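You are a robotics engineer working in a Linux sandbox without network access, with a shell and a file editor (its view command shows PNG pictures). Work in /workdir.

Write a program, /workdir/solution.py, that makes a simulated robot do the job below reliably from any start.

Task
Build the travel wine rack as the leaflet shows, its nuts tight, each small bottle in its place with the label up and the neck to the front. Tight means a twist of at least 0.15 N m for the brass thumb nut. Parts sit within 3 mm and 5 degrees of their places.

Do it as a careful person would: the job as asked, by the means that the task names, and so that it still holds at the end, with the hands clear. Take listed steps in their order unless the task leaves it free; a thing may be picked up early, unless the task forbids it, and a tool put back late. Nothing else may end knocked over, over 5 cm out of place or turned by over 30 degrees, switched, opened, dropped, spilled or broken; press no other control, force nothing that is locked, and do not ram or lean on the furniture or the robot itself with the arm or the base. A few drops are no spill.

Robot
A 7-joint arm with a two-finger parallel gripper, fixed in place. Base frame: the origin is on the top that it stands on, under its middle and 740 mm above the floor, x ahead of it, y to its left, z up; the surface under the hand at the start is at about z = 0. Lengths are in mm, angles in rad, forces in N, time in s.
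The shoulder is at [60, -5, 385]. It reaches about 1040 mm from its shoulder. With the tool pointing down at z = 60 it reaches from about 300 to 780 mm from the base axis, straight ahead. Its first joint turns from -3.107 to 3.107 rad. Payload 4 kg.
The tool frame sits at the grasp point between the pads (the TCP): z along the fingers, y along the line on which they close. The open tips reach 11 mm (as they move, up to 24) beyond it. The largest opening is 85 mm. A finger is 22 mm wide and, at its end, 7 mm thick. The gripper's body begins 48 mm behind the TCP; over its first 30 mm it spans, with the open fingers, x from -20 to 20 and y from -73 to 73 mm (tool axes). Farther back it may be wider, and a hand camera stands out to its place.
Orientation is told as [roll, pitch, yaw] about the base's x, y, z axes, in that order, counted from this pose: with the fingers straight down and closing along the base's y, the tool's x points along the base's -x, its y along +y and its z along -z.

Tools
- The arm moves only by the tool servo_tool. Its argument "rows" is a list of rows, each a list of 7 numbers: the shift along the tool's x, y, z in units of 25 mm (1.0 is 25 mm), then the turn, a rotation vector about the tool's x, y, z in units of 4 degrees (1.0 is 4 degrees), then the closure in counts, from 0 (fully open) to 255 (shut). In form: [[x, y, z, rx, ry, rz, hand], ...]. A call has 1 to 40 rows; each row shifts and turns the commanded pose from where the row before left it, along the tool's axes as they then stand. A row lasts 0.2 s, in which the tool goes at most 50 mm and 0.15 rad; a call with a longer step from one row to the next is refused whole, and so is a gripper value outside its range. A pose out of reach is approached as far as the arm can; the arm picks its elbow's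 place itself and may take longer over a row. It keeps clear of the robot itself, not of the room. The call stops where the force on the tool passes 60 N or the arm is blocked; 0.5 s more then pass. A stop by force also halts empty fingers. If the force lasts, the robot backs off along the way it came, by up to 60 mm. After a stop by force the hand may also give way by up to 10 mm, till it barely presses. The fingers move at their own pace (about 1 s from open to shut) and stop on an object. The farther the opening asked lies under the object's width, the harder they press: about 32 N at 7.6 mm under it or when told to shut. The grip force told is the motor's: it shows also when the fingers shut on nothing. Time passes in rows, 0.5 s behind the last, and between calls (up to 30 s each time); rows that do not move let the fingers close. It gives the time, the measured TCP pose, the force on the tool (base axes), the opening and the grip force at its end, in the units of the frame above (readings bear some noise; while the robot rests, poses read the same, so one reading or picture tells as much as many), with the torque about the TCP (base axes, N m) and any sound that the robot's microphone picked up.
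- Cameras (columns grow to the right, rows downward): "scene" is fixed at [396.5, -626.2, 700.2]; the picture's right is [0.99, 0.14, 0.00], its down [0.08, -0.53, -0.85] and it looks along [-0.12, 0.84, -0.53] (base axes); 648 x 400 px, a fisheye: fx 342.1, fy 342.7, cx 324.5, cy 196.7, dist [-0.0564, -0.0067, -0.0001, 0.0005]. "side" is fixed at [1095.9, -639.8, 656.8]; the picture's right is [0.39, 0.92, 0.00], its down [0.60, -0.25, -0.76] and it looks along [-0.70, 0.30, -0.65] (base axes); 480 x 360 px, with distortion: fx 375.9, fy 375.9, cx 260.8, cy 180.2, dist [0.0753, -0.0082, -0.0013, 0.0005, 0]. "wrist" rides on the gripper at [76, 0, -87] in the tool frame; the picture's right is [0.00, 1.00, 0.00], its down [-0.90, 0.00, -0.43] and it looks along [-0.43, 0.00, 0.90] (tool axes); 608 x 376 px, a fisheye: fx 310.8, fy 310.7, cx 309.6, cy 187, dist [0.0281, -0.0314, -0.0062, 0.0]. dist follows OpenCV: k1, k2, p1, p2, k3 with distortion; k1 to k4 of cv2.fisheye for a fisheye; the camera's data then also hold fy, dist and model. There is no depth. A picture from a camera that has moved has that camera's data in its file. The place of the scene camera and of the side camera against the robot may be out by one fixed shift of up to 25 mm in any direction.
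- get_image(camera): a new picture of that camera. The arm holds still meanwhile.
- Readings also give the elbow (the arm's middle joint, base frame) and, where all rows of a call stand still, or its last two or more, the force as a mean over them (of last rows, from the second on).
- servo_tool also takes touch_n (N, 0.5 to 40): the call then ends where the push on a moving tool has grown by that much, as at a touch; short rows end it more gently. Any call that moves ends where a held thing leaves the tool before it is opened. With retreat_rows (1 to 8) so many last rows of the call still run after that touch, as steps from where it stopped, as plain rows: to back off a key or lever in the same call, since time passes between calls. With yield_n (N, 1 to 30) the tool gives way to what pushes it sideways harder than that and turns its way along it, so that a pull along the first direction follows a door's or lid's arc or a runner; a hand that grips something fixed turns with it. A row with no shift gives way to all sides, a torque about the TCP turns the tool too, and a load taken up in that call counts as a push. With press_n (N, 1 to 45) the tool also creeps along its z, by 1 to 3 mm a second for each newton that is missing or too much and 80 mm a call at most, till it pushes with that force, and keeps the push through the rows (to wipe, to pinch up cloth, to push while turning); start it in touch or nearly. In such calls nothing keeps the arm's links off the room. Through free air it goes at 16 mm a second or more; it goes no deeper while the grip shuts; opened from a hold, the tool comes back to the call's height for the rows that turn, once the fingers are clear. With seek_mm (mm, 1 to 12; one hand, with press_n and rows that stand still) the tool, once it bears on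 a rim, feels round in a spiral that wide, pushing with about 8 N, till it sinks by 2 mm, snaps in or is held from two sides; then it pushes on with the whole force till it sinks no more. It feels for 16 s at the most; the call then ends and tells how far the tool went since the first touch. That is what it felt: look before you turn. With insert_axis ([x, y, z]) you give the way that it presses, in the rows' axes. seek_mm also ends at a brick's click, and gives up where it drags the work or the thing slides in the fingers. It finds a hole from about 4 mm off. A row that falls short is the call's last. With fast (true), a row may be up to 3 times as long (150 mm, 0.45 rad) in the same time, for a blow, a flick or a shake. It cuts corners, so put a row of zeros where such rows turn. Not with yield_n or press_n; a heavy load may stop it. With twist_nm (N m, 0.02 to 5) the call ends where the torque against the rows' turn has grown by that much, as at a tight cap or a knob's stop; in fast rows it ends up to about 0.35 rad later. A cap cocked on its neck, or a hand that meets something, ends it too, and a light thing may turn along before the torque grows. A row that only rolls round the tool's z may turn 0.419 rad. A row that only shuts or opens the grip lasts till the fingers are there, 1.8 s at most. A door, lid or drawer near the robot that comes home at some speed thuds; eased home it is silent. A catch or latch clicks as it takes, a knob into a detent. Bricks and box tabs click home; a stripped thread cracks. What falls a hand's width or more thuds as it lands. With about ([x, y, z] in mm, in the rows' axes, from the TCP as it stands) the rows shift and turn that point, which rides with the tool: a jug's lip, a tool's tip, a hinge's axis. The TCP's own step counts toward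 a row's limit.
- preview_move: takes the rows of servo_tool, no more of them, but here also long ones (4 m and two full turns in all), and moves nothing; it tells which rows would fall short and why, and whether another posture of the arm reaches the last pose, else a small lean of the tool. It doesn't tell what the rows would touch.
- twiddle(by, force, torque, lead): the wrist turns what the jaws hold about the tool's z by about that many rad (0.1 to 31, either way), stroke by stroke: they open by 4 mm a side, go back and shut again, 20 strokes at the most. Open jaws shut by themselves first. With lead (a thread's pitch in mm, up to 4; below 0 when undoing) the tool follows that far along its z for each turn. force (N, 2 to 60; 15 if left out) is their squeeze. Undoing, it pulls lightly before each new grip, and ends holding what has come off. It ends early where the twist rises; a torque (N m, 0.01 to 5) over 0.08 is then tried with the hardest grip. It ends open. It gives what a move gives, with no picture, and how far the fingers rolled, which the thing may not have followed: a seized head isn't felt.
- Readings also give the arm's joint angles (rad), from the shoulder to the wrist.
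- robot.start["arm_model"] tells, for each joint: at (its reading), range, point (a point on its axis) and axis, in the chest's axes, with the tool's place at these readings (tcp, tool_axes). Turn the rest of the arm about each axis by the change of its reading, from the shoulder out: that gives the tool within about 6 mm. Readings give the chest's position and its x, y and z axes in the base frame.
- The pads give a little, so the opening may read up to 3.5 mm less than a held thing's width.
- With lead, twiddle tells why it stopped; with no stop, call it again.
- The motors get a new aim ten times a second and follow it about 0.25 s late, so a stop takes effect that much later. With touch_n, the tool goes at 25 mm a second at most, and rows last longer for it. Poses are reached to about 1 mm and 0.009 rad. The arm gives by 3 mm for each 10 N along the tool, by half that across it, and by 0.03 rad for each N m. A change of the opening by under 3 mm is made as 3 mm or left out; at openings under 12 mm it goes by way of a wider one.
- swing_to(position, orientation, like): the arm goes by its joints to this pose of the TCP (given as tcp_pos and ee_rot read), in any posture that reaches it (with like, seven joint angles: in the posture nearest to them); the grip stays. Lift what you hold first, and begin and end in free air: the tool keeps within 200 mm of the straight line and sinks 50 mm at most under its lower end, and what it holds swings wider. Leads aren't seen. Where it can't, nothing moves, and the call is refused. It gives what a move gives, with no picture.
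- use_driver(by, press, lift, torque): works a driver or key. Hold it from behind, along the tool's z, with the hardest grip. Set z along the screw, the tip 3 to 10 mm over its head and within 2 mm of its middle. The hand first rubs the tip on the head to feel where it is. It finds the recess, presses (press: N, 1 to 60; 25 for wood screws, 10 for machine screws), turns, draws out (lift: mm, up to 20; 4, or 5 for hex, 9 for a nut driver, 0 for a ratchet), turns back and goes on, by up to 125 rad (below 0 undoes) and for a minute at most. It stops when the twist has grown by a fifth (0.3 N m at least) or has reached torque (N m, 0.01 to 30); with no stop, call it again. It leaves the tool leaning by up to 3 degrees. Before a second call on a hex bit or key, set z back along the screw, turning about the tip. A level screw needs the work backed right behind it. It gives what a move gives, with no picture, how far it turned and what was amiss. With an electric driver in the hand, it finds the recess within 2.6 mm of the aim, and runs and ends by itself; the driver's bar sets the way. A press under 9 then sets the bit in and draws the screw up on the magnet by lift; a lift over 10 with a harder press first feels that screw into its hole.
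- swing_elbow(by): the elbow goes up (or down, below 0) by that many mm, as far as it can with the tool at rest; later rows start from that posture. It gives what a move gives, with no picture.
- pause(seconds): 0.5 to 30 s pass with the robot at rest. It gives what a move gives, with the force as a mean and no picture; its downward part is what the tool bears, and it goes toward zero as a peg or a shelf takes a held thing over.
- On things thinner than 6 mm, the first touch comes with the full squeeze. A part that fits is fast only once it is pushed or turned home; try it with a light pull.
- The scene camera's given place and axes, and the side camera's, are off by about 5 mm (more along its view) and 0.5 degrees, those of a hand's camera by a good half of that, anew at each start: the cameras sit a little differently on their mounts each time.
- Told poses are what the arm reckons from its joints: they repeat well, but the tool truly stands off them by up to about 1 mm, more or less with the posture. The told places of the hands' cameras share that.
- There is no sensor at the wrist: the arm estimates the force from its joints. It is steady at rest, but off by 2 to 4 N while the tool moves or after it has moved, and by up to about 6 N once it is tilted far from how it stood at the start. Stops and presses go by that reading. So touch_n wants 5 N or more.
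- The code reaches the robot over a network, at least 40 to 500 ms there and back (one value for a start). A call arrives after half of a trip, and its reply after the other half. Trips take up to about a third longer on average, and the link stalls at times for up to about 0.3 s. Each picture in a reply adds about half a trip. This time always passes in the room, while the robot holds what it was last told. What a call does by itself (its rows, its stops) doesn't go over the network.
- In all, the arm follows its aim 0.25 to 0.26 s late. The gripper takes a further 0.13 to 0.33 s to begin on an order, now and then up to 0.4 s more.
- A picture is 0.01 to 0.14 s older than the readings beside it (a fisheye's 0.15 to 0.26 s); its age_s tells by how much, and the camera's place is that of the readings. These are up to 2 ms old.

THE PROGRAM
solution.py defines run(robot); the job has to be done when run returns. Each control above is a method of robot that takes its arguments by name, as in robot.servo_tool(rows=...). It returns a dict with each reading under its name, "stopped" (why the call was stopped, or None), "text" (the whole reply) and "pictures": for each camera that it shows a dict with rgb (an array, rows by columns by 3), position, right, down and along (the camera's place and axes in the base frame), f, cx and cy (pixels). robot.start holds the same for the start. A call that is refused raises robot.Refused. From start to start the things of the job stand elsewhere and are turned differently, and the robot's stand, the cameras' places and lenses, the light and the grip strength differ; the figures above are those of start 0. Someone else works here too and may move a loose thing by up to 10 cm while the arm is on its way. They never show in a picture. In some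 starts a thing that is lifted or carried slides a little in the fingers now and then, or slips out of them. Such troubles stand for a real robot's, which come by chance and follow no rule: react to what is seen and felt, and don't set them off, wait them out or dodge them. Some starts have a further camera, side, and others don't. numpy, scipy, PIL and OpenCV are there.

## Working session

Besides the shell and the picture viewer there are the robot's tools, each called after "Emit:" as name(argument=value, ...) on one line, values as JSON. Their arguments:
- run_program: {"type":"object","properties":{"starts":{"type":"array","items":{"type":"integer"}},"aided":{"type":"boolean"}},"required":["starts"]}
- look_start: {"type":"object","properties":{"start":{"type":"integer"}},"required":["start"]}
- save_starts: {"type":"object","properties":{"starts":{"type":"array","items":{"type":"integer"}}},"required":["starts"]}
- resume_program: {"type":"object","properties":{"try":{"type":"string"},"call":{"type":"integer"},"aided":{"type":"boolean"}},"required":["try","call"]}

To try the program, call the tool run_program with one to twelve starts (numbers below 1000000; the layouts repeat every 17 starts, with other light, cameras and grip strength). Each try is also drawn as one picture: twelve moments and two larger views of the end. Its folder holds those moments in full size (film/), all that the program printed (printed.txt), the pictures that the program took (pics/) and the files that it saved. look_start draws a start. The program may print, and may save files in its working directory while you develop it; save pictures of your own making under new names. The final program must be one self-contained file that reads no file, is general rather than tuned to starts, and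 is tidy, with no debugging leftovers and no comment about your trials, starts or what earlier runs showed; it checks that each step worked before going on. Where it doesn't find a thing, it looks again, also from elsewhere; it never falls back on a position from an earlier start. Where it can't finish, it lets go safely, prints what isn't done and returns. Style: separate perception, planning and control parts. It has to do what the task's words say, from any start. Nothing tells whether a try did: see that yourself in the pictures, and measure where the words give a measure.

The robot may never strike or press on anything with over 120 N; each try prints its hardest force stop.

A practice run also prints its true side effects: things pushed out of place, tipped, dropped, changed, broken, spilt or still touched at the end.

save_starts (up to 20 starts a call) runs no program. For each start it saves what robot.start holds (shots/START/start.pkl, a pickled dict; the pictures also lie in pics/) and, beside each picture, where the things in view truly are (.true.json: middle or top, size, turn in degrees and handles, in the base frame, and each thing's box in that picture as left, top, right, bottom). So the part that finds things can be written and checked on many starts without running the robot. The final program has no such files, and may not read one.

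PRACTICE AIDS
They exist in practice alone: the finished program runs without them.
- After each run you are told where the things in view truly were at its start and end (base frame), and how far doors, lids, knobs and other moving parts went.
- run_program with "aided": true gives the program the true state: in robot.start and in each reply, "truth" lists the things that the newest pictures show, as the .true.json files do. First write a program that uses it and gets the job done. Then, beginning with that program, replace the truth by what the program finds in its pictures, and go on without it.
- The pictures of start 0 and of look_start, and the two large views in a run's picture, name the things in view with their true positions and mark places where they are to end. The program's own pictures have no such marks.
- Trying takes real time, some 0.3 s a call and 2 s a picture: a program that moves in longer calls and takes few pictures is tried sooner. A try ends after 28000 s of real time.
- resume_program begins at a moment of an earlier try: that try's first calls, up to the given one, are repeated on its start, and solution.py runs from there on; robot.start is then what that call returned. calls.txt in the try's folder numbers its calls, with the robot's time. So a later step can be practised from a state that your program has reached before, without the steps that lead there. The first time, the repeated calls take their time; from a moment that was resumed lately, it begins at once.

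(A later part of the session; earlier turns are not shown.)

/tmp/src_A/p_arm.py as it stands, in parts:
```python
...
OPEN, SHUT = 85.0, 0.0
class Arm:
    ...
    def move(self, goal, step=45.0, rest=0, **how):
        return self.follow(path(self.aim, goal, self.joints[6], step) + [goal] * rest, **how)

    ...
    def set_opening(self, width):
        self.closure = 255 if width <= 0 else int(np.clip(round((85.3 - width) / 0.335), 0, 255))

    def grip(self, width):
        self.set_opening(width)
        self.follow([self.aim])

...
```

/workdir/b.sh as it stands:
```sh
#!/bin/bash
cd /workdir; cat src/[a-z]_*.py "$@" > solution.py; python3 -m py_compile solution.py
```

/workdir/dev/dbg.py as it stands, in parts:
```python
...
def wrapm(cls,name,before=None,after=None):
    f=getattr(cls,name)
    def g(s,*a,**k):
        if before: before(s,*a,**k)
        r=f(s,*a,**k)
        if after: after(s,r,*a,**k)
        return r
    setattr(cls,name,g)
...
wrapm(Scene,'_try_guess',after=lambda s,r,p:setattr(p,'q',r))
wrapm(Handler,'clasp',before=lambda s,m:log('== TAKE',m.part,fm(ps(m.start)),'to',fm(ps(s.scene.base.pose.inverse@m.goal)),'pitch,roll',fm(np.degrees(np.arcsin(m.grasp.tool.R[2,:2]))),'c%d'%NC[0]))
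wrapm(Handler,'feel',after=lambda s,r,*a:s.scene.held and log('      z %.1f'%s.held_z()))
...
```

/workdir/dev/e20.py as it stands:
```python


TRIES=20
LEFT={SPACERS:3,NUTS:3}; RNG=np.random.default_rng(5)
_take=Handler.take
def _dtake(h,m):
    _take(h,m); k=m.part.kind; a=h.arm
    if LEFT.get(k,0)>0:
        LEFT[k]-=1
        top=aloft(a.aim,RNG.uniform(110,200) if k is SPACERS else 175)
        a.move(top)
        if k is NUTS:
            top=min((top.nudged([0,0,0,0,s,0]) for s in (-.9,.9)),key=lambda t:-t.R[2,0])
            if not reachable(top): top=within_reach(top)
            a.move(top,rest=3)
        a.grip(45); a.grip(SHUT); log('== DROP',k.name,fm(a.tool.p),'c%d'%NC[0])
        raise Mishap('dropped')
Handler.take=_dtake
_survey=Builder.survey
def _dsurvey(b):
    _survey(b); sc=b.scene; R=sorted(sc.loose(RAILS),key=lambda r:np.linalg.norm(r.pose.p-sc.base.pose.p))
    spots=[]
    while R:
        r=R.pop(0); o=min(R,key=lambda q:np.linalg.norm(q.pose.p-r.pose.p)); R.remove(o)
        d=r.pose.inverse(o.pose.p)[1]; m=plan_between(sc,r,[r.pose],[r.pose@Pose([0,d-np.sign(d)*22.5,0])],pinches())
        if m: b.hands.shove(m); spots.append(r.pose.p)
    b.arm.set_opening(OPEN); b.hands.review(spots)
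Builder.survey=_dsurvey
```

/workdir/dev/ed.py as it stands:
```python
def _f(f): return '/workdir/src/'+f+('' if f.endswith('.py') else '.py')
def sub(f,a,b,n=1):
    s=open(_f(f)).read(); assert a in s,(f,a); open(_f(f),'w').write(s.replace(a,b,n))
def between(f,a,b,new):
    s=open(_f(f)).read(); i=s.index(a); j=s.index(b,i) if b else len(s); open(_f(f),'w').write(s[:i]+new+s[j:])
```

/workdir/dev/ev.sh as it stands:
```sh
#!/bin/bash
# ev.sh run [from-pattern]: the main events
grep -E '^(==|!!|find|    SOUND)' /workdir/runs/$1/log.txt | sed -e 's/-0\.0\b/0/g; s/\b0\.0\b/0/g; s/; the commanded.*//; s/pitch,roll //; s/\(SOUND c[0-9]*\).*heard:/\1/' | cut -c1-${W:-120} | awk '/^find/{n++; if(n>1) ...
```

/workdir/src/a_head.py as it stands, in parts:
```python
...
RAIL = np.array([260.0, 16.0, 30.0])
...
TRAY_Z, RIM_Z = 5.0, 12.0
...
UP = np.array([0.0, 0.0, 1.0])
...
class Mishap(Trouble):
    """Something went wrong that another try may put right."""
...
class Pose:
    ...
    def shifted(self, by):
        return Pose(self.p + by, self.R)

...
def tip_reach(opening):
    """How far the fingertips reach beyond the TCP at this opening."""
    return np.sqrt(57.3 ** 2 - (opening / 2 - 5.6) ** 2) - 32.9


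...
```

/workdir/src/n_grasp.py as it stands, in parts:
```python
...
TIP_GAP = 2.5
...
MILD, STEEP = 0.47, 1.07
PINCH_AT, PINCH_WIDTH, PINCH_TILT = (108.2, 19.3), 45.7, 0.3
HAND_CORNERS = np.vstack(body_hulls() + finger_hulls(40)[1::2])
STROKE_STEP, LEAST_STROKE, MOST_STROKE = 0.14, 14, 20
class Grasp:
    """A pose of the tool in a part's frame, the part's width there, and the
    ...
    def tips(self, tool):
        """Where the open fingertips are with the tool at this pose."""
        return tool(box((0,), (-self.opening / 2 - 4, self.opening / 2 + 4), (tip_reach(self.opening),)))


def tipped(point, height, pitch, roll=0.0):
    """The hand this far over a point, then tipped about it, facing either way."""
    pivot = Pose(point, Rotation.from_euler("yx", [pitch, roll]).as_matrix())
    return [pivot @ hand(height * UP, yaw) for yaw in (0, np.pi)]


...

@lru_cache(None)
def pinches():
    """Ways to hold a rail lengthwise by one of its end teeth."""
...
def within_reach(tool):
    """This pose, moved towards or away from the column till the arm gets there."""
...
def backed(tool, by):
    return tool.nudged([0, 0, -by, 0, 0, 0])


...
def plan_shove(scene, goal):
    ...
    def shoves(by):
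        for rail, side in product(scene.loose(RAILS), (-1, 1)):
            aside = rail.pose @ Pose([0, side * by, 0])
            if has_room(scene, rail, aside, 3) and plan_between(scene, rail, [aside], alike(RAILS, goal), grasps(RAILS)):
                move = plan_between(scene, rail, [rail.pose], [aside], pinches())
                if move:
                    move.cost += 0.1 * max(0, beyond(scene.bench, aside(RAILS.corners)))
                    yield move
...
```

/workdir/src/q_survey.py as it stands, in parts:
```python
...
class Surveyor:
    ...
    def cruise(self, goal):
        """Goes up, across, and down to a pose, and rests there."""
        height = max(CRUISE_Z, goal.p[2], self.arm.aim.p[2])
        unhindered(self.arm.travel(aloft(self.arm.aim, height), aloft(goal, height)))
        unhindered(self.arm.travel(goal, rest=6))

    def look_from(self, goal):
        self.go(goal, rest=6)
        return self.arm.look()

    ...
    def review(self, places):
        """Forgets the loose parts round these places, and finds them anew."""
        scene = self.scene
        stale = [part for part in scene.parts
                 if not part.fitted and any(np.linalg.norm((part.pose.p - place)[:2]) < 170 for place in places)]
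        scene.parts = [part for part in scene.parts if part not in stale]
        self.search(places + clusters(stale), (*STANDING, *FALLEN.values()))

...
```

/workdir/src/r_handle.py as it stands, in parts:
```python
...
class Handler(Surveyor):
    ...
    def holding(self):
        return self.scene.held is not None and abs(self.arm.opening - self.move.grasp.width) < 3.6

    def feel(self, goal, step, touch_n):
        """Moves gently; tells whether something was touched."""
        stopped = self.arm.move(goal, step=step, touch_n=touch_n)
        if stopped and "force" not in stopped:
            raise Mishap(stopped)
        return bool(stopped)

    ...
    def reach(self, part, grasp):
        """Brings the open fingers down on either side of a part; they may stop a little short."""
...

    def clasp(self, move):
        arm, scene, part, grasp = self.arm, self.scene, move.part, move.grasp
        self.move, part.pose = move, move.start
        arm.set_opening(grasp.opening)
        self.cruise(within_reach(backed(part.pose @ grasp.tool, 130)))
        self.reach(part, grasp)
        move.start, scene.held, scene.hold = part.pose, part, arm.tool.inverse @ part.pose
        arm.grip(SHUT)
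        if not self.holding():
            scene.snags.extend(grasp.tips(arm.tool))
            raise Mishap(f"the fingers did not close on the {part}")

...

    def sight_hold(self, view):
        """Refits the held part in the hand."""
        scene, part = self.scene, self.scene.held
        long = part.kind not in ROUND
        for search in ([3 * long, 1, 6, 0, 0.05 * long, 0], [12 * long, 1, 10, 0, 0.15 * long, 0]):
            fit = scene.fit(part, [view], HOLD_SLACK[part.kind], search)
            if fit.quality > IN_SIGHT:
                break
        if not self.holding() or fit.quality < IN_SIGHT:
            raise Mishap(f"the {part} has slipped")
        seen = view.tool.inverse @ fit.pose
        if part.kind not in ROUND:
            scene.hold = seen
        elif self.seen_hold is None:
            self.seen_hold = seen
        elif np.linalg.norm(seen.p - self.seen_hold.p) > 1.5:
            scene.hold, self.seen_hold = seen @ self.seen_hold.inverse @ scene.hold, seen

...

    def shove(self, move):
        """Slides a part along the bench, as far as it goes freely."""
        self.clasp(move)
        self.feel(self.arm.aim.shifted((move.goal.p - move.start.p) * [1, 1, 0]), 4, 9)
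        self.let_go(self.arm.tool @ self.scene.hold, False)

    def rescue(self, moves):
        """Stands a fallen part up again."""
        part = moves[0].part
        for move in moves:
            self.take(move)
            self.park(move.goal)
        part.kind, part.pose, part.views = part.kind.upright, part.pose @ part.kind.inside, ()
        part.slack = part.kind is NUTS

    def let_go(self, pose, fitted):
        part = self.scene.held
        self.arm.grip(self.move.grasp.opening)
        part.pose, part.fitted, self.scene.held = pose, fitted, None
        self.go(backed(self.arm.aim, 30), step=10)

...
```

```bash
cd /workdir && grep -E '^(==|!!|want|truth|    (w[-+]|d[0-9]))' runs/024_start0/log.txt | sed -e 's/ c[0-9]* t[0-9]* \[[^]]*\]//; s/ el[0-9]* J.*//; s/-0\.0\b/0/g; s/\b0\.0\b/0/g; s/\.0\b//g; s/ T \[[^]]*\]//' | cut -c1-190
```

```text
== TRY 0 7 3 w47 c0
    w+6 e [0 0.2 0.2 -0.1 -0.1 0.1] F [0 1.1 -0.8] w 53.2 g0
    w+3 e [0 0.2 0.2 -0.1 -0.1 0.1] F [0 1.3 -0.7] w 50.5 g0
    w+0 e [0 0.2 0.2 -0.1 -0.1 0.1] F [0.1 1.2 -0.6] w 47.2 g0
    w-3 e [0.1 0 0.7 -0.1 -0.1 0.1] F [0.3 0.1 0.3] w 44.3 g0
    d5 e [0.5 0.7 0.3 0 -0.2 0.2] F [-0.5 1.3 1.4] w 44.8 g1
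    d10 e [-0.3 0 0.6 -0.1 -0.2 0.1] F [-0.5 1.6 0.9] w 44.8 g1
    d15 e [-0.4 0.1 0.7 -0.1 -0.1 0.1] F [0.4 0.3 0.5] w 44.3 g0
    d20 e [0.2 -0.1 0.4 0 -0.2 0.1] F [1.4 1.5 2.2] w 44.8 g1
want [681.4 -428.7 3.9]
truth [([683, -417, 20], [260, 16, 30], 2), ([569, -202, 31], [15, 15, 52], 0), ([681, -463, 20], [260, 16, 30], 0), ([569, -252, 31], [15, 15, 52], 0)]
== TRY 0.17 6 3 w46.4 c0
    w+6 e [-0.1 -0.1 -0.2 -0.1 0.2 0.3] F [2.1 0.3 -0.2] w 52.9 g0
    w+3 e [-0.1 -0.1 -0.3 -0.1 0.2 0.3] F [2.3 0.2 0.1] w 49.7 g0
    w+0 e [-0.1 -0.1 -0.3 -0.1 0.2 0.3] F [2.2 0.2 0.1] w 46.7 g0
    w-3 e [0.8 -0.7 1.9 -0.1 -0.3 0.2] F [3.1 -1.1 2.3] w 44.3 g1
    d5 e [0.5 -0.5 1.4 -0.1 -0.2 0.2] F [3.3 -1 1.4] w 44.3 g1
    d10 e [0.4 -0.5 0.8 -0.1 -0.2 0.2] F [2.6 -0.7 0] w 44.3 g1
    d15 e [-0.1 -0.2 0.2 -0.1 -0.1 0.2] F [1.3 -1.3 1.4] w 44.3 g1
    d20 e [0.1 -0.5 0.2 -0.1 -0.2 0.2] F [2.5 -0.7 0.6] w 44.3 g2
want [681.6 -395.6 2.8]
truth [([683, -412, 20], [260, 16, 30], 1), ([569, -202, 31], [15, 15, 52], 0), ([681, -463, 20], [260, 16, 30], 0), ([569, -252, 31], [15, 15, 52], 0)]
== TRY 0.3 4 3 w45.7 c0
    w+6 e [-0.1 0.1 0.3 0 0.1 0.1] F [2.1 0.6 -1.6] w 52.4 g0
    w+3 e [-0.1 0.1 0.3 0 0.1 0.1] F [1.9 0.4 -1.7] w 49.1 g0
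    w+0 e [-0.1 0.1 0.3 0 0.1 0.1] F [2 0.6 -1.5] w 45.1 g0
    w-3 e [-0.1 0 0.5 0 0.1 0] F [1.7 0.3 -1.1] w 42.9 g0
    d5 e [0 0.1 0.4 0 0 0] F [2.3 0.2 0.5] w 42.9 g1
    d10 e [-0.7 -0.1 0.7 0 0 0] F [0.6 0.4 -0.3] w 42.4 g0
    d15 e [0.1 0.7 0.5 0 0.1 0.1] F [0.7 1.1 -0.6] w 42.9 g1
    d20 e [0.4 0.1 0.4 0 0 0.1] F [1.4 -0.1 0.9] w 42.9 g1
want [684.3 -430.8 5.2]
truth [([684, -417, 20], [260, 16, 30], 3), ([569, -202, 31], [15, 15, 52], 0), ([681, -463, 20], [260, 16, 30], 0), ([569, -252, 31], [15, 15, 52], 0)]
== TRY 0.3 6 6 w47.9 c0
    w+6 e [0.4 -0.6 -0.1 0.2 -0.1 0] F [0.8 1 -1.1] w 53.7 g0
    w+3 e [0.4 -0.6 -0.1 0.2 -0.1 0] F [0.7 1.1 -1.1] w 50.8 g0
    w+0 e [0.4 -0.6 -0.1 0.2 -0.1 0] F [0.6 1.1 -0.8] w 47.5 g0
    w-3 e [0.4 -0.7 1 0 -0.4 0] F [1.6 -0.5 1.1] w 45.9 g1
    w-6 e [0 0 0 0 0 0] F [-0.7 0.9 4.1] w 40.5 g8
    d5 e [0.5 -1.9 1.3 -0.2 0 -0.1] F [1 -2.1 4.1] w 39.2 g5
    d10 e [0.6 -3 1.6 -0.3 -0.1 -0.2] F [1.3 -2.9 4.8] w 38.9 g4
    d15 e [0 0 0 0 0 0] F [1.1 0.5 -1.6] w 41.6 g0
    d20 e [0.5 0.7 0.1 0.2 -0.1 0.1] F [1.1 0 -0.7] w 41.6 g0
want [684.3 -394.7 6.1]
truth [([691, -410, 20], [260, 16, 30], 2), ([569, -202, 31], [15, 15, 52], 0), ([681, -463, 20], [260, 16, 30], 0), ([569, -252, 31], [15, 15, 52], 0)]
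== TRY 0 4 3 w43.7 c0
    w+6 e [0 0.1 -0.4 0.1 0 0] F [0.4 -1.1 -1.1] w 49.7 g0
    w+3 e [0 0 -0.4 0.1 0 0] F [0.3 -0.9 -1.1] w 46.7 g0
    w+0 e [0 0.1 -0.4 0.1 0 0] F [0.3 -1.1 -1.1] w 43.5 g0
    w-3 e [0 0 0 0 0 0] F [1.2 -1.1 -0.4] w 46.7 g1
    d5 e [-1.1 -0.4 1.5 -0.1 -0.3 -0.1] F [-3.3 -0.5 3.3] w 41.6 g16
    d10 e [0 0 0 0 0 0] F [1.3 0 0.3] w 49.7 g1
    d15 e [-1.2 -0.6 2.4 -0.1 -0.1 0.2] F [-3.5 1.5 3.8] w 40.8 g13
    d20 e [0 0 0 0 0 0] F [-2.2 1 1.5] w 40 g13
want [691.3 -431.8 10.2]
truth [([691, -420, 20], [260, 16, 30], 6), ([569, -202, 31], [15, 15, 52], 0), ([681, -463, 20], [260, 16, 30], 0), ([569, -252, 31], [15, 15, 52], 0)]
== TRY 0 7 6 w47 c0
    w+6 e [0.2 0.1 -0.4 0.2 0 -0.1] F [-0.6 0.2 -1.5] w 53.7 g0
    w+3 e [0.2 0.1 -0.5 0.2 0 -0.1] F [-0.6 0.3 -1.6] w 49.7 g0
    w+0 e [-0.5 -0.2 -0.7 0.2 0.1 -0.1] F [-2 0.1 -0.8] w 46.7 g0
    w-3 e [0 0 0 0 0 0] F [0.1 0.4 -1.6] w 50.8 g1
    w-6 e [-1.9 -1.1 0.4 0.1 -0.6 -0.2] F [-3.7 -0.4 0.1] w 44 g17
    d5 e [-2 -1.8 1 -0.2 -0.7 -0.4] F [-3.2 -1.5 1.1] w 43.2 g17
    d10 e [-2.2 -2.2 1.9 0 -0.5 -0.5] F [-3.1 -1.1 2.3] w 42.9 g18
    d15 e [0 0 0 0 0 0] F [-1.1 -0.7 2.1] w 41.6 g13
    d20 e [0 0 0 0 0 0] F [-0.7 -0.7 2.2] w 42.4 g12
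want [689.8 -400.5 5.6]
truth [([692, -417, 20], [260, 16, 30], 5), ([570, -202, 31], [15, 15, 52], 0), ([682, -463, 20], [260, 16, 30], 0), ([570, -252, 31], [15, 15, 52], 0)]
== TRY 0.17 8 3 w49.1 c0
    w+6 e [-0.6 0.3 0.5 0 0.2 0.1] F [1.3 0.6 -1.3] w 55.1 g0
    w+3 e [-0.6 0.2 0.4 0 0.2 0.1] F [1.2 0.8 -1.5] w 52.4 g0
    w+0 e [-0.6 0.2 0.4 0 0.2 0.1] F [1.3 0.8 -1.3] w 49.1 g0
    w-3 e [-0.9 -0.1 0.3 0 0.2 -0.1] F [0.2 0.4 -0.9] w 46.7 g1
    d5 e [-0.8 -0.3 0.5 0.1 0.4 0.1] F [-1.5 0.8 -0.6] w 46.7 g2
    d10 e [-1.1 0.2 0.6 0.1 0.4 0.1] F [-2.3 -0.1 -0.7] w 47.2 g2
    d15 e [-1.7 -2.3 2.8 0 -0.2 0.1] F [-0.4 -1.4 -1.4] w 45.6 g0
    d20 e [-0.7 0 0.4 0 0.5 0.2] F [-0.4 -1.2 0.3] w 47.5 g3
want [694.8 -436 4.6]
truth [([693, -427, 20], [260, 16, 30], 9), ([570, -202, 31], [15, 15, 52], 0), ([682, -467, 20], [260, 16, 30], 2), ([570, -252, 31], [15, 15, 52], 0)]
```

```bash
cd /workdir && export OMP_NUM_THREADS=1; cat > /tmp/p6.py <<'E'
exec(open('/workdir/dev/ed.py').read())
between('n_grasp','@lru_cache(None)\ndef pinches','@lru_cache(None)\ndef grasps','''def end_grasps():
    """For a rail with no room beside it: the fingers come down beyond its end, over
    the height of a tray's rim, and then slide in along it."""
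    for pitch, end in product(np.radians(range(0, 37, 3)), (-1, 1)):
        point = [end * (RAIL[0] / 2 + END_GAP + 11 * np.cos(pitch)), 0, RIM_Z - TRAY_Z + TIP_GAP + 11 * np.sin(pitch)]
        for tool in tipped(point, tip_reach(RAIL[1]), end * pitch):
            if tool.R[2, 0] > -0.3:
                yield Grasp(tool, RAIL[1], 10, pitch / 4)


''')
sub('n_grasp','PINCH_AT, PINCH_WIDTH, PINCH_TILT = (108.2, 19.3), 45.7, 0.3\n','END_GAP, END_HOLD = 11.0, 9.0\n')
sub('n_grasp','[rail.pose], [aside], pinches())','[rail.pose], [aside], end_grasps())')
between('r_handle','    def clasp(self, move):','    def sight_hold','''    def approach(self, move):
        self.move, move.part.pose = move, move.start
        self.arm.set_opening(move.grasp.opening)
        self.cruise(within_reach(backed(move.start @ move.grasp.tool, 130)))
        self.reach(move.part, move.grasp)
        move.start = move.part.pose

    def clasp(self, part):
        arm, scene = self.arm, self.scene
        scene.held, scene.hold, self.seen_hold = part, arm.tool.inverse @ part.pose, None
        arm.grip(SHUT)
        if not self.holding():
            scene.snags.extend(self.move.grasp.tips(arm.tool))
            raise Mishap(f"the fingers did not close on the {part}")

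    def take(self, move):
        self.approach(move)
        self.clasp(move.part)
        self.sight_hold(self.look_from(self.arm.aim.shifted(40 * UP)))

''')
between('r_handle','    def shove(self, move):','    def rescue','''    def shove(self, move):
        """Slides the fingers onto a rail's end, past that of its neighbour, and draws it aside."""
        arm, aside = self.arm, move.goal.p - move.start.p
        self.approach(move)
        self.feel(arm.aim.shifted(-np.sign(move.grasp.tool.p[0]) * (END_GAP + END_HOLD) * move.start.R[:, 0]), 3, 7)
        self.clasp(move.part)
        self.feel(arm.aim.shifted(aside), 4, 9)
        self.let_go(arm.tool @ self.scene.hold, False)
        arm.set_opening(OPEN)
        self.review([move.start.p])

''')
s=open('/workdir/dev/dbg.py').read().replace("wrapm(Handler,'clasp',before","wrapm(Handler,'approach',before"); open('/workdir/dev/dbg.py','w').write(s)
s=open('/workdir/dev/e20.py').read().replace("pinches()","end_grasps()"); open('/workdir/dev/e20.py','w').write(s)
E
python3 /tmp/p6.py;  (timeout 560 python3 dev/plan2.py p 0 4 6 8 10 12 14 16 > /tmp/a.txt 2>&1 & timeout 560 python3 dev/plan2.py p 3 5 7 9 11 13 15 > /tmp/b.txt 2>&1; wait); cat /tmp/a.txt /tmp/b.txt | tr -s ' ' | sed 's/array//g; s/np.float64//g' | head -12; grep -h None /tmp/a.txt /tmp/b.txt; ./b.sh dev/dbg.py dev/e20.py
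```

```text
0 shove [ 681. -409.] 0s (True, ([ 0., 26.]), '0l/r0.8/b0.9', (0.0))
0 shove [ 681. -463.] 0s (True, ([ 0., -18.]), '0l/r0.7/b0.9', (0.0))
4 shove [ 286. -294.] 0s (True, ([-13., 12.]), '3l/r-1.0/b0.4', (0.14))
4 shove [ 326. -331.] 0s (True, ([ 19., -17.]), '3l/r-1.0/b0.4', (0.08))
6 shove [ 731. -409.] 0s (True, ([ 0., 26.]), '0l/r0.7/b1.1', (0.0))
6 shove [ 731. -463.] 0s (True, ([ 0., -18.]), '0l/r0.7/b1.0', (0.0))
8 shove [ 681. -409.] 0s (True, ([ 0., 26.]), '0l/r0.8/b0.9', (0.0))
8 shove [ 681. -463.] 0s (True, ([ 0., -18.]), '0l/r0.7/b0.9', (0.0))
12 shove [ 731. -409.] 0s (True, ([ 0., 26.]), '0l/r0.7/b1.1', (0.0))
12 shove [ 731. -463.] 0s (True, ([ 0., -18.]), '0l/r0.7/b1.0', (0.0))
14 shove [ 781. -409.] 0s (True, ([ 0., 26.]), '0l/r0.7/b1.3', (0.0))
14 shove [ 781. -463.] 0s (True, ([ 0., -18.]), '3h/r0.7/b1.1', (0.01))
```

Emit:
run_program(starts=[1], aided=true)

```text
start 1: the program ran to its end; ended at 8954 s after 3818 calls; force stops 0; side effects: tr spacer was dropped, not set down; tr knob was dropped, not set down; tr knob was dropped, not set down; tr knob was dropped, not set down; picture: runs/025_start1/film.png
truly, at the start (base frame, mm): marble rack base middle [413.0, -226.0, 68.0], turned 74.0 degrees; small green-labelled bottle middle [-15.0, -271.0, 30.0], turned 177.0 degrees; small red-labelled bottle middle [60.0, -271.0, 30.0], turned -3.0 degrees; small blue-labelled bottle middle [133.0, -280.0, 30.0], turned 177.0 degrees; walnut rail middle [79.0, -412.0, 20.0], turned -3.0 degrees; brass spacer middle [203.0, -212.0, 31.0], turned -3.0 degrees; walnut rail middle [76.0, -466.0, 20.0], turned -3.0 degrees; brass spacer middle [200.0, -262.0, 31.0], turned -3.0 degrees; small white-labelled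 bottle middle [833.0, -270.0, 30.0], turned 0.0 degrees; small purple-labelled bottle middle [759.0, -274.0, 30.0], turned 180.0 degrees; small yellow-labelled bottle middle [685.0, -270.0, 30.0], turned 0.0 degrees; walnut rail middle [731.0, -409.0, 20.0], turned 0.0 degrees; brass spacer middle [619.0, -202.0, 31.0], turned 0.0 degrees; walnut rail middle [731.0, -463.0, 20.0], turned 0.0 degrees; brass spacer middle [619.0, -252.0, 31.0], turned 0.0 degrees; brass thumb nut middle [197.0, -312.0, 16.0], turned -3.0 degrees
truly, at the end (base frame, mm): marble rack base middle [413.0, -227.0, 68.0], turned 74.0 degrees; small green-labelled bottle middle [-15.0, -271.0, 30.0], turned 177.0 degrees; small red-labelled bottle middle [430.0, -302.0, 59.0], turned -106.0 degrees; small blue-labelled bottle middle [468.0, -172.0, 59.0], turned -106.0 degrees; walnut rail middle [375.0, -215.0, 113.0], turned -106.0 degrees; brass spacer middle [485.0, -125.0, 72.0], turned 50.0 degrees; walnut rail middle [451.0, -238.0, 113.0], turned -107.0 degrees; brass spacer middle [408.0, -102.0, 72.0], turned 43.0 degrees; small white-labelled bottle middle [449.0, -237.0, 59.0], turned -106.0 degrees; small purple-labelled bottle middle [59.0, -274.0, 30.0], turned -3.0 degrees; small yellow-labelled bottle middle [685.0, -270.0, 30.0], turned 0.0 degrees; walnut rail middle [375.0, -215.0, 31.0], turned 74.0 degrees; brass spacer middle [418.0, -351.0, 72.0], turned -131.0 degrees; walnut rail middle [452.0, -238.0, 31.0], turned 74.0 degrees; brass spacer middle [341.0, -328.0, 72.0], turned -70.0 degrees; brass thumb nut middle [418.0, -351.0, 139.0], turned -100.0 degrees
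e fingers met something beside the rail.
Trying again: the fingers met something beside the rail.
Trying again: the fingers met something beside the rail.
Trying again: the fingers met something beside the rail.
Trying again: the fingers met something beside the rail.
Trying again: the fingers met something beside the rail.
Trying again: the fingers met something beside the rail.
Trying again: the fingers met something beside the rail.
Trying again: the fingers met something beside the rail.
Trying again: the fingers met something beside the rail.
Trying again: the fingers met something beside the rail.
Trying again: the fingers met something beside the rail.
Trying again: the fingers met something beside the rail.
Trying again: the fingers met something beside the rail.
Trying again: dropped.
Trying again: dropped.
Trying again: dropped.
Trying again: dropped.
Trying again: dropped.
Trying again: dropped.
Trying again: the fallen nut is not where it was.
Trying again: the fallen nut is not where it was.
Trying again: a call was refused: row 1 steps farther than a row can; nothing moved.
Trying again: a call was refused: row 1 steps farther than a row can; nothing moved.
Trying again: a call was refused: row 1 steps farther than a row can; nothing moved.
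Trying again: a call was refused: row 1 steps farther than a row can; nothing moved.
Trying again: a call was refused: row 1 steps farther than a row can; nothing moved.
Trying again: a call was refused: row 1 steps farther than a row can; nothing moved.
Trying again: a call was refused: row 1 steps farther than a row can; nothing moved.
Trying again: a call was refused: row 1 steps farther than a row can; nothing moved.
Trying again: a call was refused: row 1 steps farther than a row can; nothing moved.
Trying again: a call was refused: row 1 steps farther than a row can; nothing moved.
Trying again: a call was refused: row 1 steps farther than a row can; nothing moved.
Trying again: a call was refused: row 1 steps farther than a row can; nothing moved.
Trying again: a call was refused: row 1 steps farther than a row can; nothing moved.
Trying again: a call was refused: row 1 steps farther than a row can; nothing moved.
Trying again: a call was refused: row 1 steps farther than a row can; nothing moved.
Trying again: a call was refused: row 1 steps farther than a row can; nothing moved.
Stopped: a call was refused: row 1 steps farther than a row can; nothing moved. Not done: four nuts, the upper bottles.
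```

```bash
cd /workdir; W=175 dev/ev.sh 025_start1 | sed 's/\.0\b//g'
```

```text
== TAKE rail [731.2 -409.4 5 0 0 0] to [-116 -365.8 5 0 0 -73.6] [0 0] c75
find L28 [731 -409 5] missing  | 
== TAKE rail [79.1 -412.1 5 0 0 176.5] to [-303.5 260.8 4.8 0 0 103] [-9 0] c103
find L35 [78 -412 5] missing rail | 
find L141 [22 -271 30] missing rail |  (x21)
== TAKE rail [77.4 -443.4 5 0 0 -3.5] to [0 40 16 0 0 180] [0 0] c400
!! MISHAP c409 the fingers met something beside the rail
find L149 [77 -443 5] missing rail | fallen nut [195 -361 17 -0 -80 55] q0.89
find L197 [796 -272 30] missing rail |  (x10)
== TAKE rail [77.6 -443.3 5 0 0 -3.5] to [0 40 16 0 0 180] [0 0] c547
!! MISHAP c556 the fingers met something beside the rail
find L205 [78 -443 5] missing rail rail | 
find L249 [796 -272 30] missing rail |  (x9)
== TAKE rail [77.3 -443.8 5 0 0 -3.4] to [0 40 16 0 0 0] [0 0] c681
!! MISHAP c687 the fingers met something beside the rail
find L257 [77 -444 5] missing rail rail | fallen nut [195 -361 15 -0 -81 56] q0.89
find L305 [796 -272 30] missing rail |  (x10)
== TAKE rail [77.3 -443.6 5 0 0 -3.5] to [0 40 16 0 0 180] [0 0] c825
!! MISHAP c832 the fingers met something beside the rail
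find L313 [77 -444 5] missing rail | 
find L357 [796 -272 30] missing rail |  (x9)
== TAKE rail [77.6 -443.3 5 0 0 -3.5] to [0 40 16 0 0 180] [0 0] c958
!! MISHAP c964 the fingers met something beside the rail
find L365 [78 -443 5] missing rail | 
find L409 [796 -272 30] missing rail |  (x9)
== TAKE rail [77.3 -443.5 5 0 0 -3.5] to [0 40 16 0 0 0] [0 0] c1089
!! MISHAP c1095 the fingers met something beside the rail
find L417 [77 -443 5] missing rail | 
find L461 [796 -272 30] missing rail |  (x9)
== TAKE rail [77.3 -443.5 5 0 0 -3.5] to [0 40 16 0 0 180] [0 0] c1222
!! MISHAP c1230 the fingers met something beside the rail
find L469 [77 -443 5] missing rail | 
find L513 [796 -272 30] missing rail |  (x9)
== TAKE rail [77.6 -443.4 5 0 0 -3.5] to [0 40 16 0 0 180] [0 0] c1358
!! MISHAP c1364 the fingers met something beside the rail
find L521 [78 -443 5] missing rail | 
find L565 [796 -272 30] missing rail |  (x9)
== TAKE rail [77.5 -443.4 5 0 0 -3.5] to [0 40 16 0 0 0] [0 0] c1490
!! MISHAP c1496 the fingers met something beside the rail
find L573 [77 -443 5] missing rail rail | 
find L617 [796 -272 30] missing rail |  (x9)
== TAKE rail [77.6 -443.6 5 0 0 -3.5] to [0 40 16 0 0 180] [0 0] c1623
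!! MISHAP c1632 the fingers met something beside the rail
find L625 [78 -444 5] missing rail | 
find L669 [796 -272 30] missing rail |  (x9)
== TAKE rail [77.4 -443.2 5 0 0 -3.4] to [0 40 16 0 0 180] [0 0] c1758
!! MISHAP c1764 the fingers met something beside the rail
find L677 [77 -443 5] missing rail | 
find L721 [796 -272 30] missing rail |  (x9)
== TAKE rail [77.5 -443.5 5 0 0 -3.5] to [0 40 16 0 0 0] [0 0] c1893
!! MISHAP c1900 the fingers met something beside the rail
find L729 [77 -443 5] missing rail | 
find L773 [796 -272 30] missing rail |  (x9)
== TAKE rail [77.6 -443.5 5 0 0 -3.5] to [0 40 16 0 0 180] [0 0] c2024
!! MISHAP c2032 the fingers met something beside the rail
find L781 [78 -443 5] missing rail | 
find L825 [796 -272 30] missing rail |  (x9)
== TAKE rail [77.4 -443.4 5 0 0 -3.4] to [0 40 16 0 0 180] [0 0] c2158
!! MISHAP c2164 the fingers met something beside the rail
find L833 [77 -443 5] missing rail rail | fallen nut [194 -361 17 -0 -79 62] q0.89
find L881 [796 -272 30] missing rail |  (x10)
== TAKE rail [77.3 -443.5 5 0 0 -3.5] to [0 40 16 0 0 0] [0 0] c2305
!! MISHAP c2314 the fingers met something beside the rail
find L889 [77 -444 5] missing rail | 
find L933 [796 -272 30] missing rail |  (x9)
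== TAKE rail [77.4 -443.3 5 0 0 -3.5] to [0 40 16 0 0 180] [0 0] c2443
!! MISHAP c2453 the fingers met something beside the rail
find L941 [77 -443 5] missing rail rail | 
find L985 [796 -272 30] missing rail |  (x9)
== TAKE rail [77.4 -443.7 5 0 0 -3.5] to [0 40 16 0 0 180] [0 0] c2581
!! MISHAP c2587 the fingers met something beside the rail
find L993 [77 -444 5] missing rail rail | 
find L1007 [186 -285 10] missing  |  (x4)
== TAKE rail [731.1 -440.8 5 0 0 0] to [-90.7 -358.2 5 0 0 -73.6] [0 0] c2644
find L1016 [730 -441 5] missing rail | 
find L1030 [632 -276 10] missing  |  (x4)
== TAKE rail [730.2 -414.9 5 0 0 0] to [0 40 16 0 0 0] [15 0] c2711
== TAKE rail [731 -468.9 5 0 0 3.2] to [-109.2 -361.5 5.2 0 0 -70.5] [0 0] c2744
find L1045 [731 -469 6] missing  | 
== TAKE rail [729.2 -433.3 5 0 0 3.1] to [0 -40 16 0 0 0] [18 0] c2770
== INSPECT c2803
== TAKE red bottle [59.4 -271.4 29.5 0 0 86.5] to [-68 -37 58.5 0 0 -90] [-6 0] c2813
== TAKE purple bottle [759.5 -273.1 29.5 0 0 -90.2] to [-143.5 326.3 29.6 0 0 12.9] [-6 3] c2847
== TAKE white bottle [833 -270.7 29.5 0 0 90] to [0 -37 58.5 0 0 -90] [-11.4 18] c2878
== TAKE blue bottle [133.5 -278.8 29.5 0 0 -93.5] to [68 -37 58.5 0 0 -90] [0 0] c2903
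== INSPECT c2932
== TAKE spacer [619 -201.9 5 0 0 165] to [-118 -40 46 0 0 15] [0 0] c2942
    SOUND c2962 thud
== DROP spacer [618.8 -201.9 182.2] c2963
!! MISHAP c2963 dropped
find L1091 [619 -202 182] missing  | 
== TAKE spacer [619.1 -202.1 5 0 0 165] to [-118 -40 46 0 0 15] [0 0] c2978
    SOUND c2994 thud
== DROP spacer [619 -201.4 182.4] c2995
!! MISHAP c2995 dropped
find L1099 [619 -201 182] missing  | 
== TAKE spacer [619.4 -201.7 5 0 0 165] to [-118 -40 46 0 0 15] [0 0] c3011
    SOUND c3031 thud
== DROP spacer [618.6 -201.7 156.9] c3032
!! MISHAP c3032 dropped
find L1107 [619 -202 157] missing  | 
== TAKE spacer [618.3 -202.5 5 0 0 165] to [-118 -40 46 0 0 15] [0 0] c3047
== TAKE spacer [619 -252.5 5 0 0 150] to [-118 40 46 0 0 15] [0 0] c3074
== TAKE spacer [203.4 -211.8 5 0 0 120] to [118 -40 46 0 0 90] [0 0] c3104
== TAKE spacer [200.5 -261.8 5 0 0 120] to [118 40 46 0 0 90] [0 0] c3130
== INSPECT c3160
== TAKE rail [77.4 -443.5 5 0 0 -3.5] to [-285.6 264.6 5.1 0 0 -77.1] [-9 0] c3170
find L1138 [77 -443 5] missing  | 
== TAKE rail [78.6 -425.9 5 0 0 176.5] to [0 40 98 0 0 0] [0 0] c3197
== TAKE rail [75 -473.1 5 0 0 173.6] to [0 -40 98 0 0 0] [0 0] c3231
== INSPECT c3282
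== TAKE nut [619.1 -302.3 5 0 0 -150] to [-118 -40 128 0 0 0] [0 0] c3293
    SOUND c3313 thud
== DROP nut [618.5 -302.5 174.2] c3314
!! MISHAP c3314 dropped
find L1164 [618 -302 174] missing  | fallen nut [626 -286 15 0 2 -129] q0.92
find L1168 [626 -286 15] missing  | fallen nut [626 -287 16 0 0 -127] q0.89 (x2)
== TAKE nut [618.8 -352.2 5 0 0 150] to [-118 -40 128 0 0 0] [0 0] c3339
    SOUND c3360 thud
== DROP nut [618.3 -352.1 174.9] c3361
!! MISHAP c3361 dropped
find L1176 [618 -352 175] missing  | fallen nut [626 -287 15 0 2 -129] q0.92 fallen nut [633 -375 16 0 2 158] q0.91
find L1184 [633 -375 16] missing  | fallen nut [626 -287 17 0 -2 -129] q0.89 fallen nut [632 -375 17 0 -0 158] q0.92 (x3)
== TAKE nut [194.6 -361.8 5 0 0 -165] to [-118 -40 128 0 0 0] [0 0] c3397
    SOUND c3419 thud hardest press of base, trunk or arm so far: 48 N stops so far: 1
== DROP nut [195.4 -360.6 174.2] c3420
!! MISHAP c3420 dropped
find L1192 [195 -361 174] missing  | fallen nut [626 -287 17 0 -2 -129] q0.89 fallen nut [632 -375 17 0 -0 158] q0.92 fallen nut [217 -331 20 -0 -44 -7] q0.88
find L1196 [217 -331 20] missing  | fallen nut [626 -287 17 0 -2 -129] q0.89 fallen nut [632 -375 17 0 -0 158] q0.92 fallen nut [217 -331 21 0 -43 -4] q0.89 (x2)
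== TAKE nut [197.1 -311.8 5 0 0 150] to [-118 -40 128 0 0 0] [0 0] c3446
== TIGHTEN [417.3 -353.6 133.3] lean 0.00 20 c3478
== TAKE fallen nut [626.2 -286.5 16.7 0 -1.8 -129.1] to [-249.2 180.3 15.7 0 0 12.9] [-5 0] c3522
== TAKE fallen nut [168.9 -417.5 15.5 0 0 86.5] to [-249.2 180.3 16.2 30.4 -90 57.4] [45 0] c3545
!! MISHAP c3549 the fallen nut is not where it was
find L1220 [169 -418 16] missing  | fallen nut [632 -375 17 0 -0 158] q0.92 fallen nut [169 -418 16 -0 -2 87] q0.93 fallen nut [217 -332 20 0 -37 -6] q0.81
find L1228 [217 -332 20] missing  | fallen nut [632 -375 17 0 -0 158] q0.92 fallen nut [169 -418 17 0 0 86] q0.90 fallen nut [217 -331 20 0 -41 -4] q0.89 (x3)
== TAKE fallen nut [632.1 -375.2 17.1 0 -0.4 157.8] to [-315.4 226.7 15.7 0 0 -2.1] [-5 0] c3585
== TAKE fallen nut [105.8 -468 15.5 0 0 71.6] to [-262.6 238.8 16.2 30.4 -90 57.4] [45 0] c3614
== TAKE nut [109 -413.9 5 0 0 101.5] to [-118 40 128 0 0 0] [0 0] c3645
== TIGHTEN [340.7 -331.3 133.4] lean 0.00 20 c3669
== TAKE fallen nut [168.8 -417.9 16.7 0 0.3 86.3] to [-249.3 180.3 15.8 0 0 13] [-10 0] c3710
== TAKE fallen nut [168.9 -417.5 15.5 0 0 86.5] to [-249.3 180.3 16.3 27.7 -90 60.3] [45 0] c3736
!! MISHAP c3740 the fallen nut is not where it was
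find L1264 [169 -418 16] missing  | fallen nut [169 -418 15 0 -3 88] q0.90 fallen nut [213 -332 20 0 -1 -161] q0.81
!! MISHAP c3756 a call was refused: row 1 steps farther than a row can; nothing moved
!! MISHAP c3759 a call was refused: row 1 steps farther than a row can; nothing moved
!! MISHAP c3762 a call was refused: row 1 steps farther than a row can; nothing moved
!! MISHAP c3765 a call was refused: row 1 steps farther than a row can; nothing moved
!! MISHAP c3768 a call was refused: row 1 steps farther than a row can; nothing moved
!! MISHAP c3771 a call was refused: row 1 steps farther than a row can; nothing moved
!! MISHAP c3774 a call was refused: row 1 steps farther than a row can; nothing moved
!! MISHAP c3777 a call was refused: row 1 steps farther than a row can; nothing moved
!! MISHAP c3780 a call was refused: row 1 steps farther than a row can; nothing moved
!! MISHAP c3783 a call was refused: row 1 steps farther than a row can; nothing moved
!! MISHAP c3786 a call was refused: row 1 steps farther than a row can; nothing moved
!! MISHAP c3789 a call was refused: row 1 steps farther than a row can; nothing moved
!! MISHAP c3792 a call was refused: row 1 steps farther than a row can; nothing moved
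!! MISHAP c3795 a call was refused: row 1 steps farther than a row can; nothing moved
!! MISHAP c3798 a call was refused: row 1 steps farther than a row can; nothing moved
!! MISHAP c3801 a call was refused: row 1 steps farther than a row can; nothing moved
```

```bash
cd /workdir; ls; wc -l src/*; cat b.sh; ls dev; ls -d runs* tries* 2>/dev/null
```

```text
__pycache__
b.sh
dev
mont.py
pics
pr.sh
runs
shots
solution.py
src
start0
v
  179 src/a_head.py
   75 src/b_cam.py
  226 src/c_shapes.py
  131 src/d_fit.py
  166 src/f_find.py
  143 src/g_scene.py
   76 src/m_plan.py
  361 src/n_grasp.py
  116 src/p_arm.py
  139 src/q_survey.py
  317 src/r_handle.py
  126 src/s_job.py
 2055 total
#!/bin/bash
cd /workdir; cat src/[a-z]_*.py "$@" > solution.py; python3 -m py_compile solution.py
after.py
ba.py
camt.py
crop.py
ctx.sh
dbg.py
drops.py
dv.py
e1.py
e14.py
e15.py
e16.py
e17.py
e18.py
e19.py
e2.py
e20.py
e21.py
e3.py
e4.py
e5.py
e6.py
e7.py
e8.py
e9.py
ed.py
ev.sh
f1.py
f2.py
f3.py
lg.sh
lib0.py
lib1.py
perch.py
plan.py
plan2.py
r1.py
resume
s1.py
s10.py
s11.py
s12.py
s13.py
s14.py
s15.py
s16.py
s17.py
s18.py
s2.py
s3.py
s4.py
s5.py
s6.py
s7.py
s8.py
s9.py
slide.py
t1.py
t2.py
t3.py
tab.py
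tw.py
runs
```

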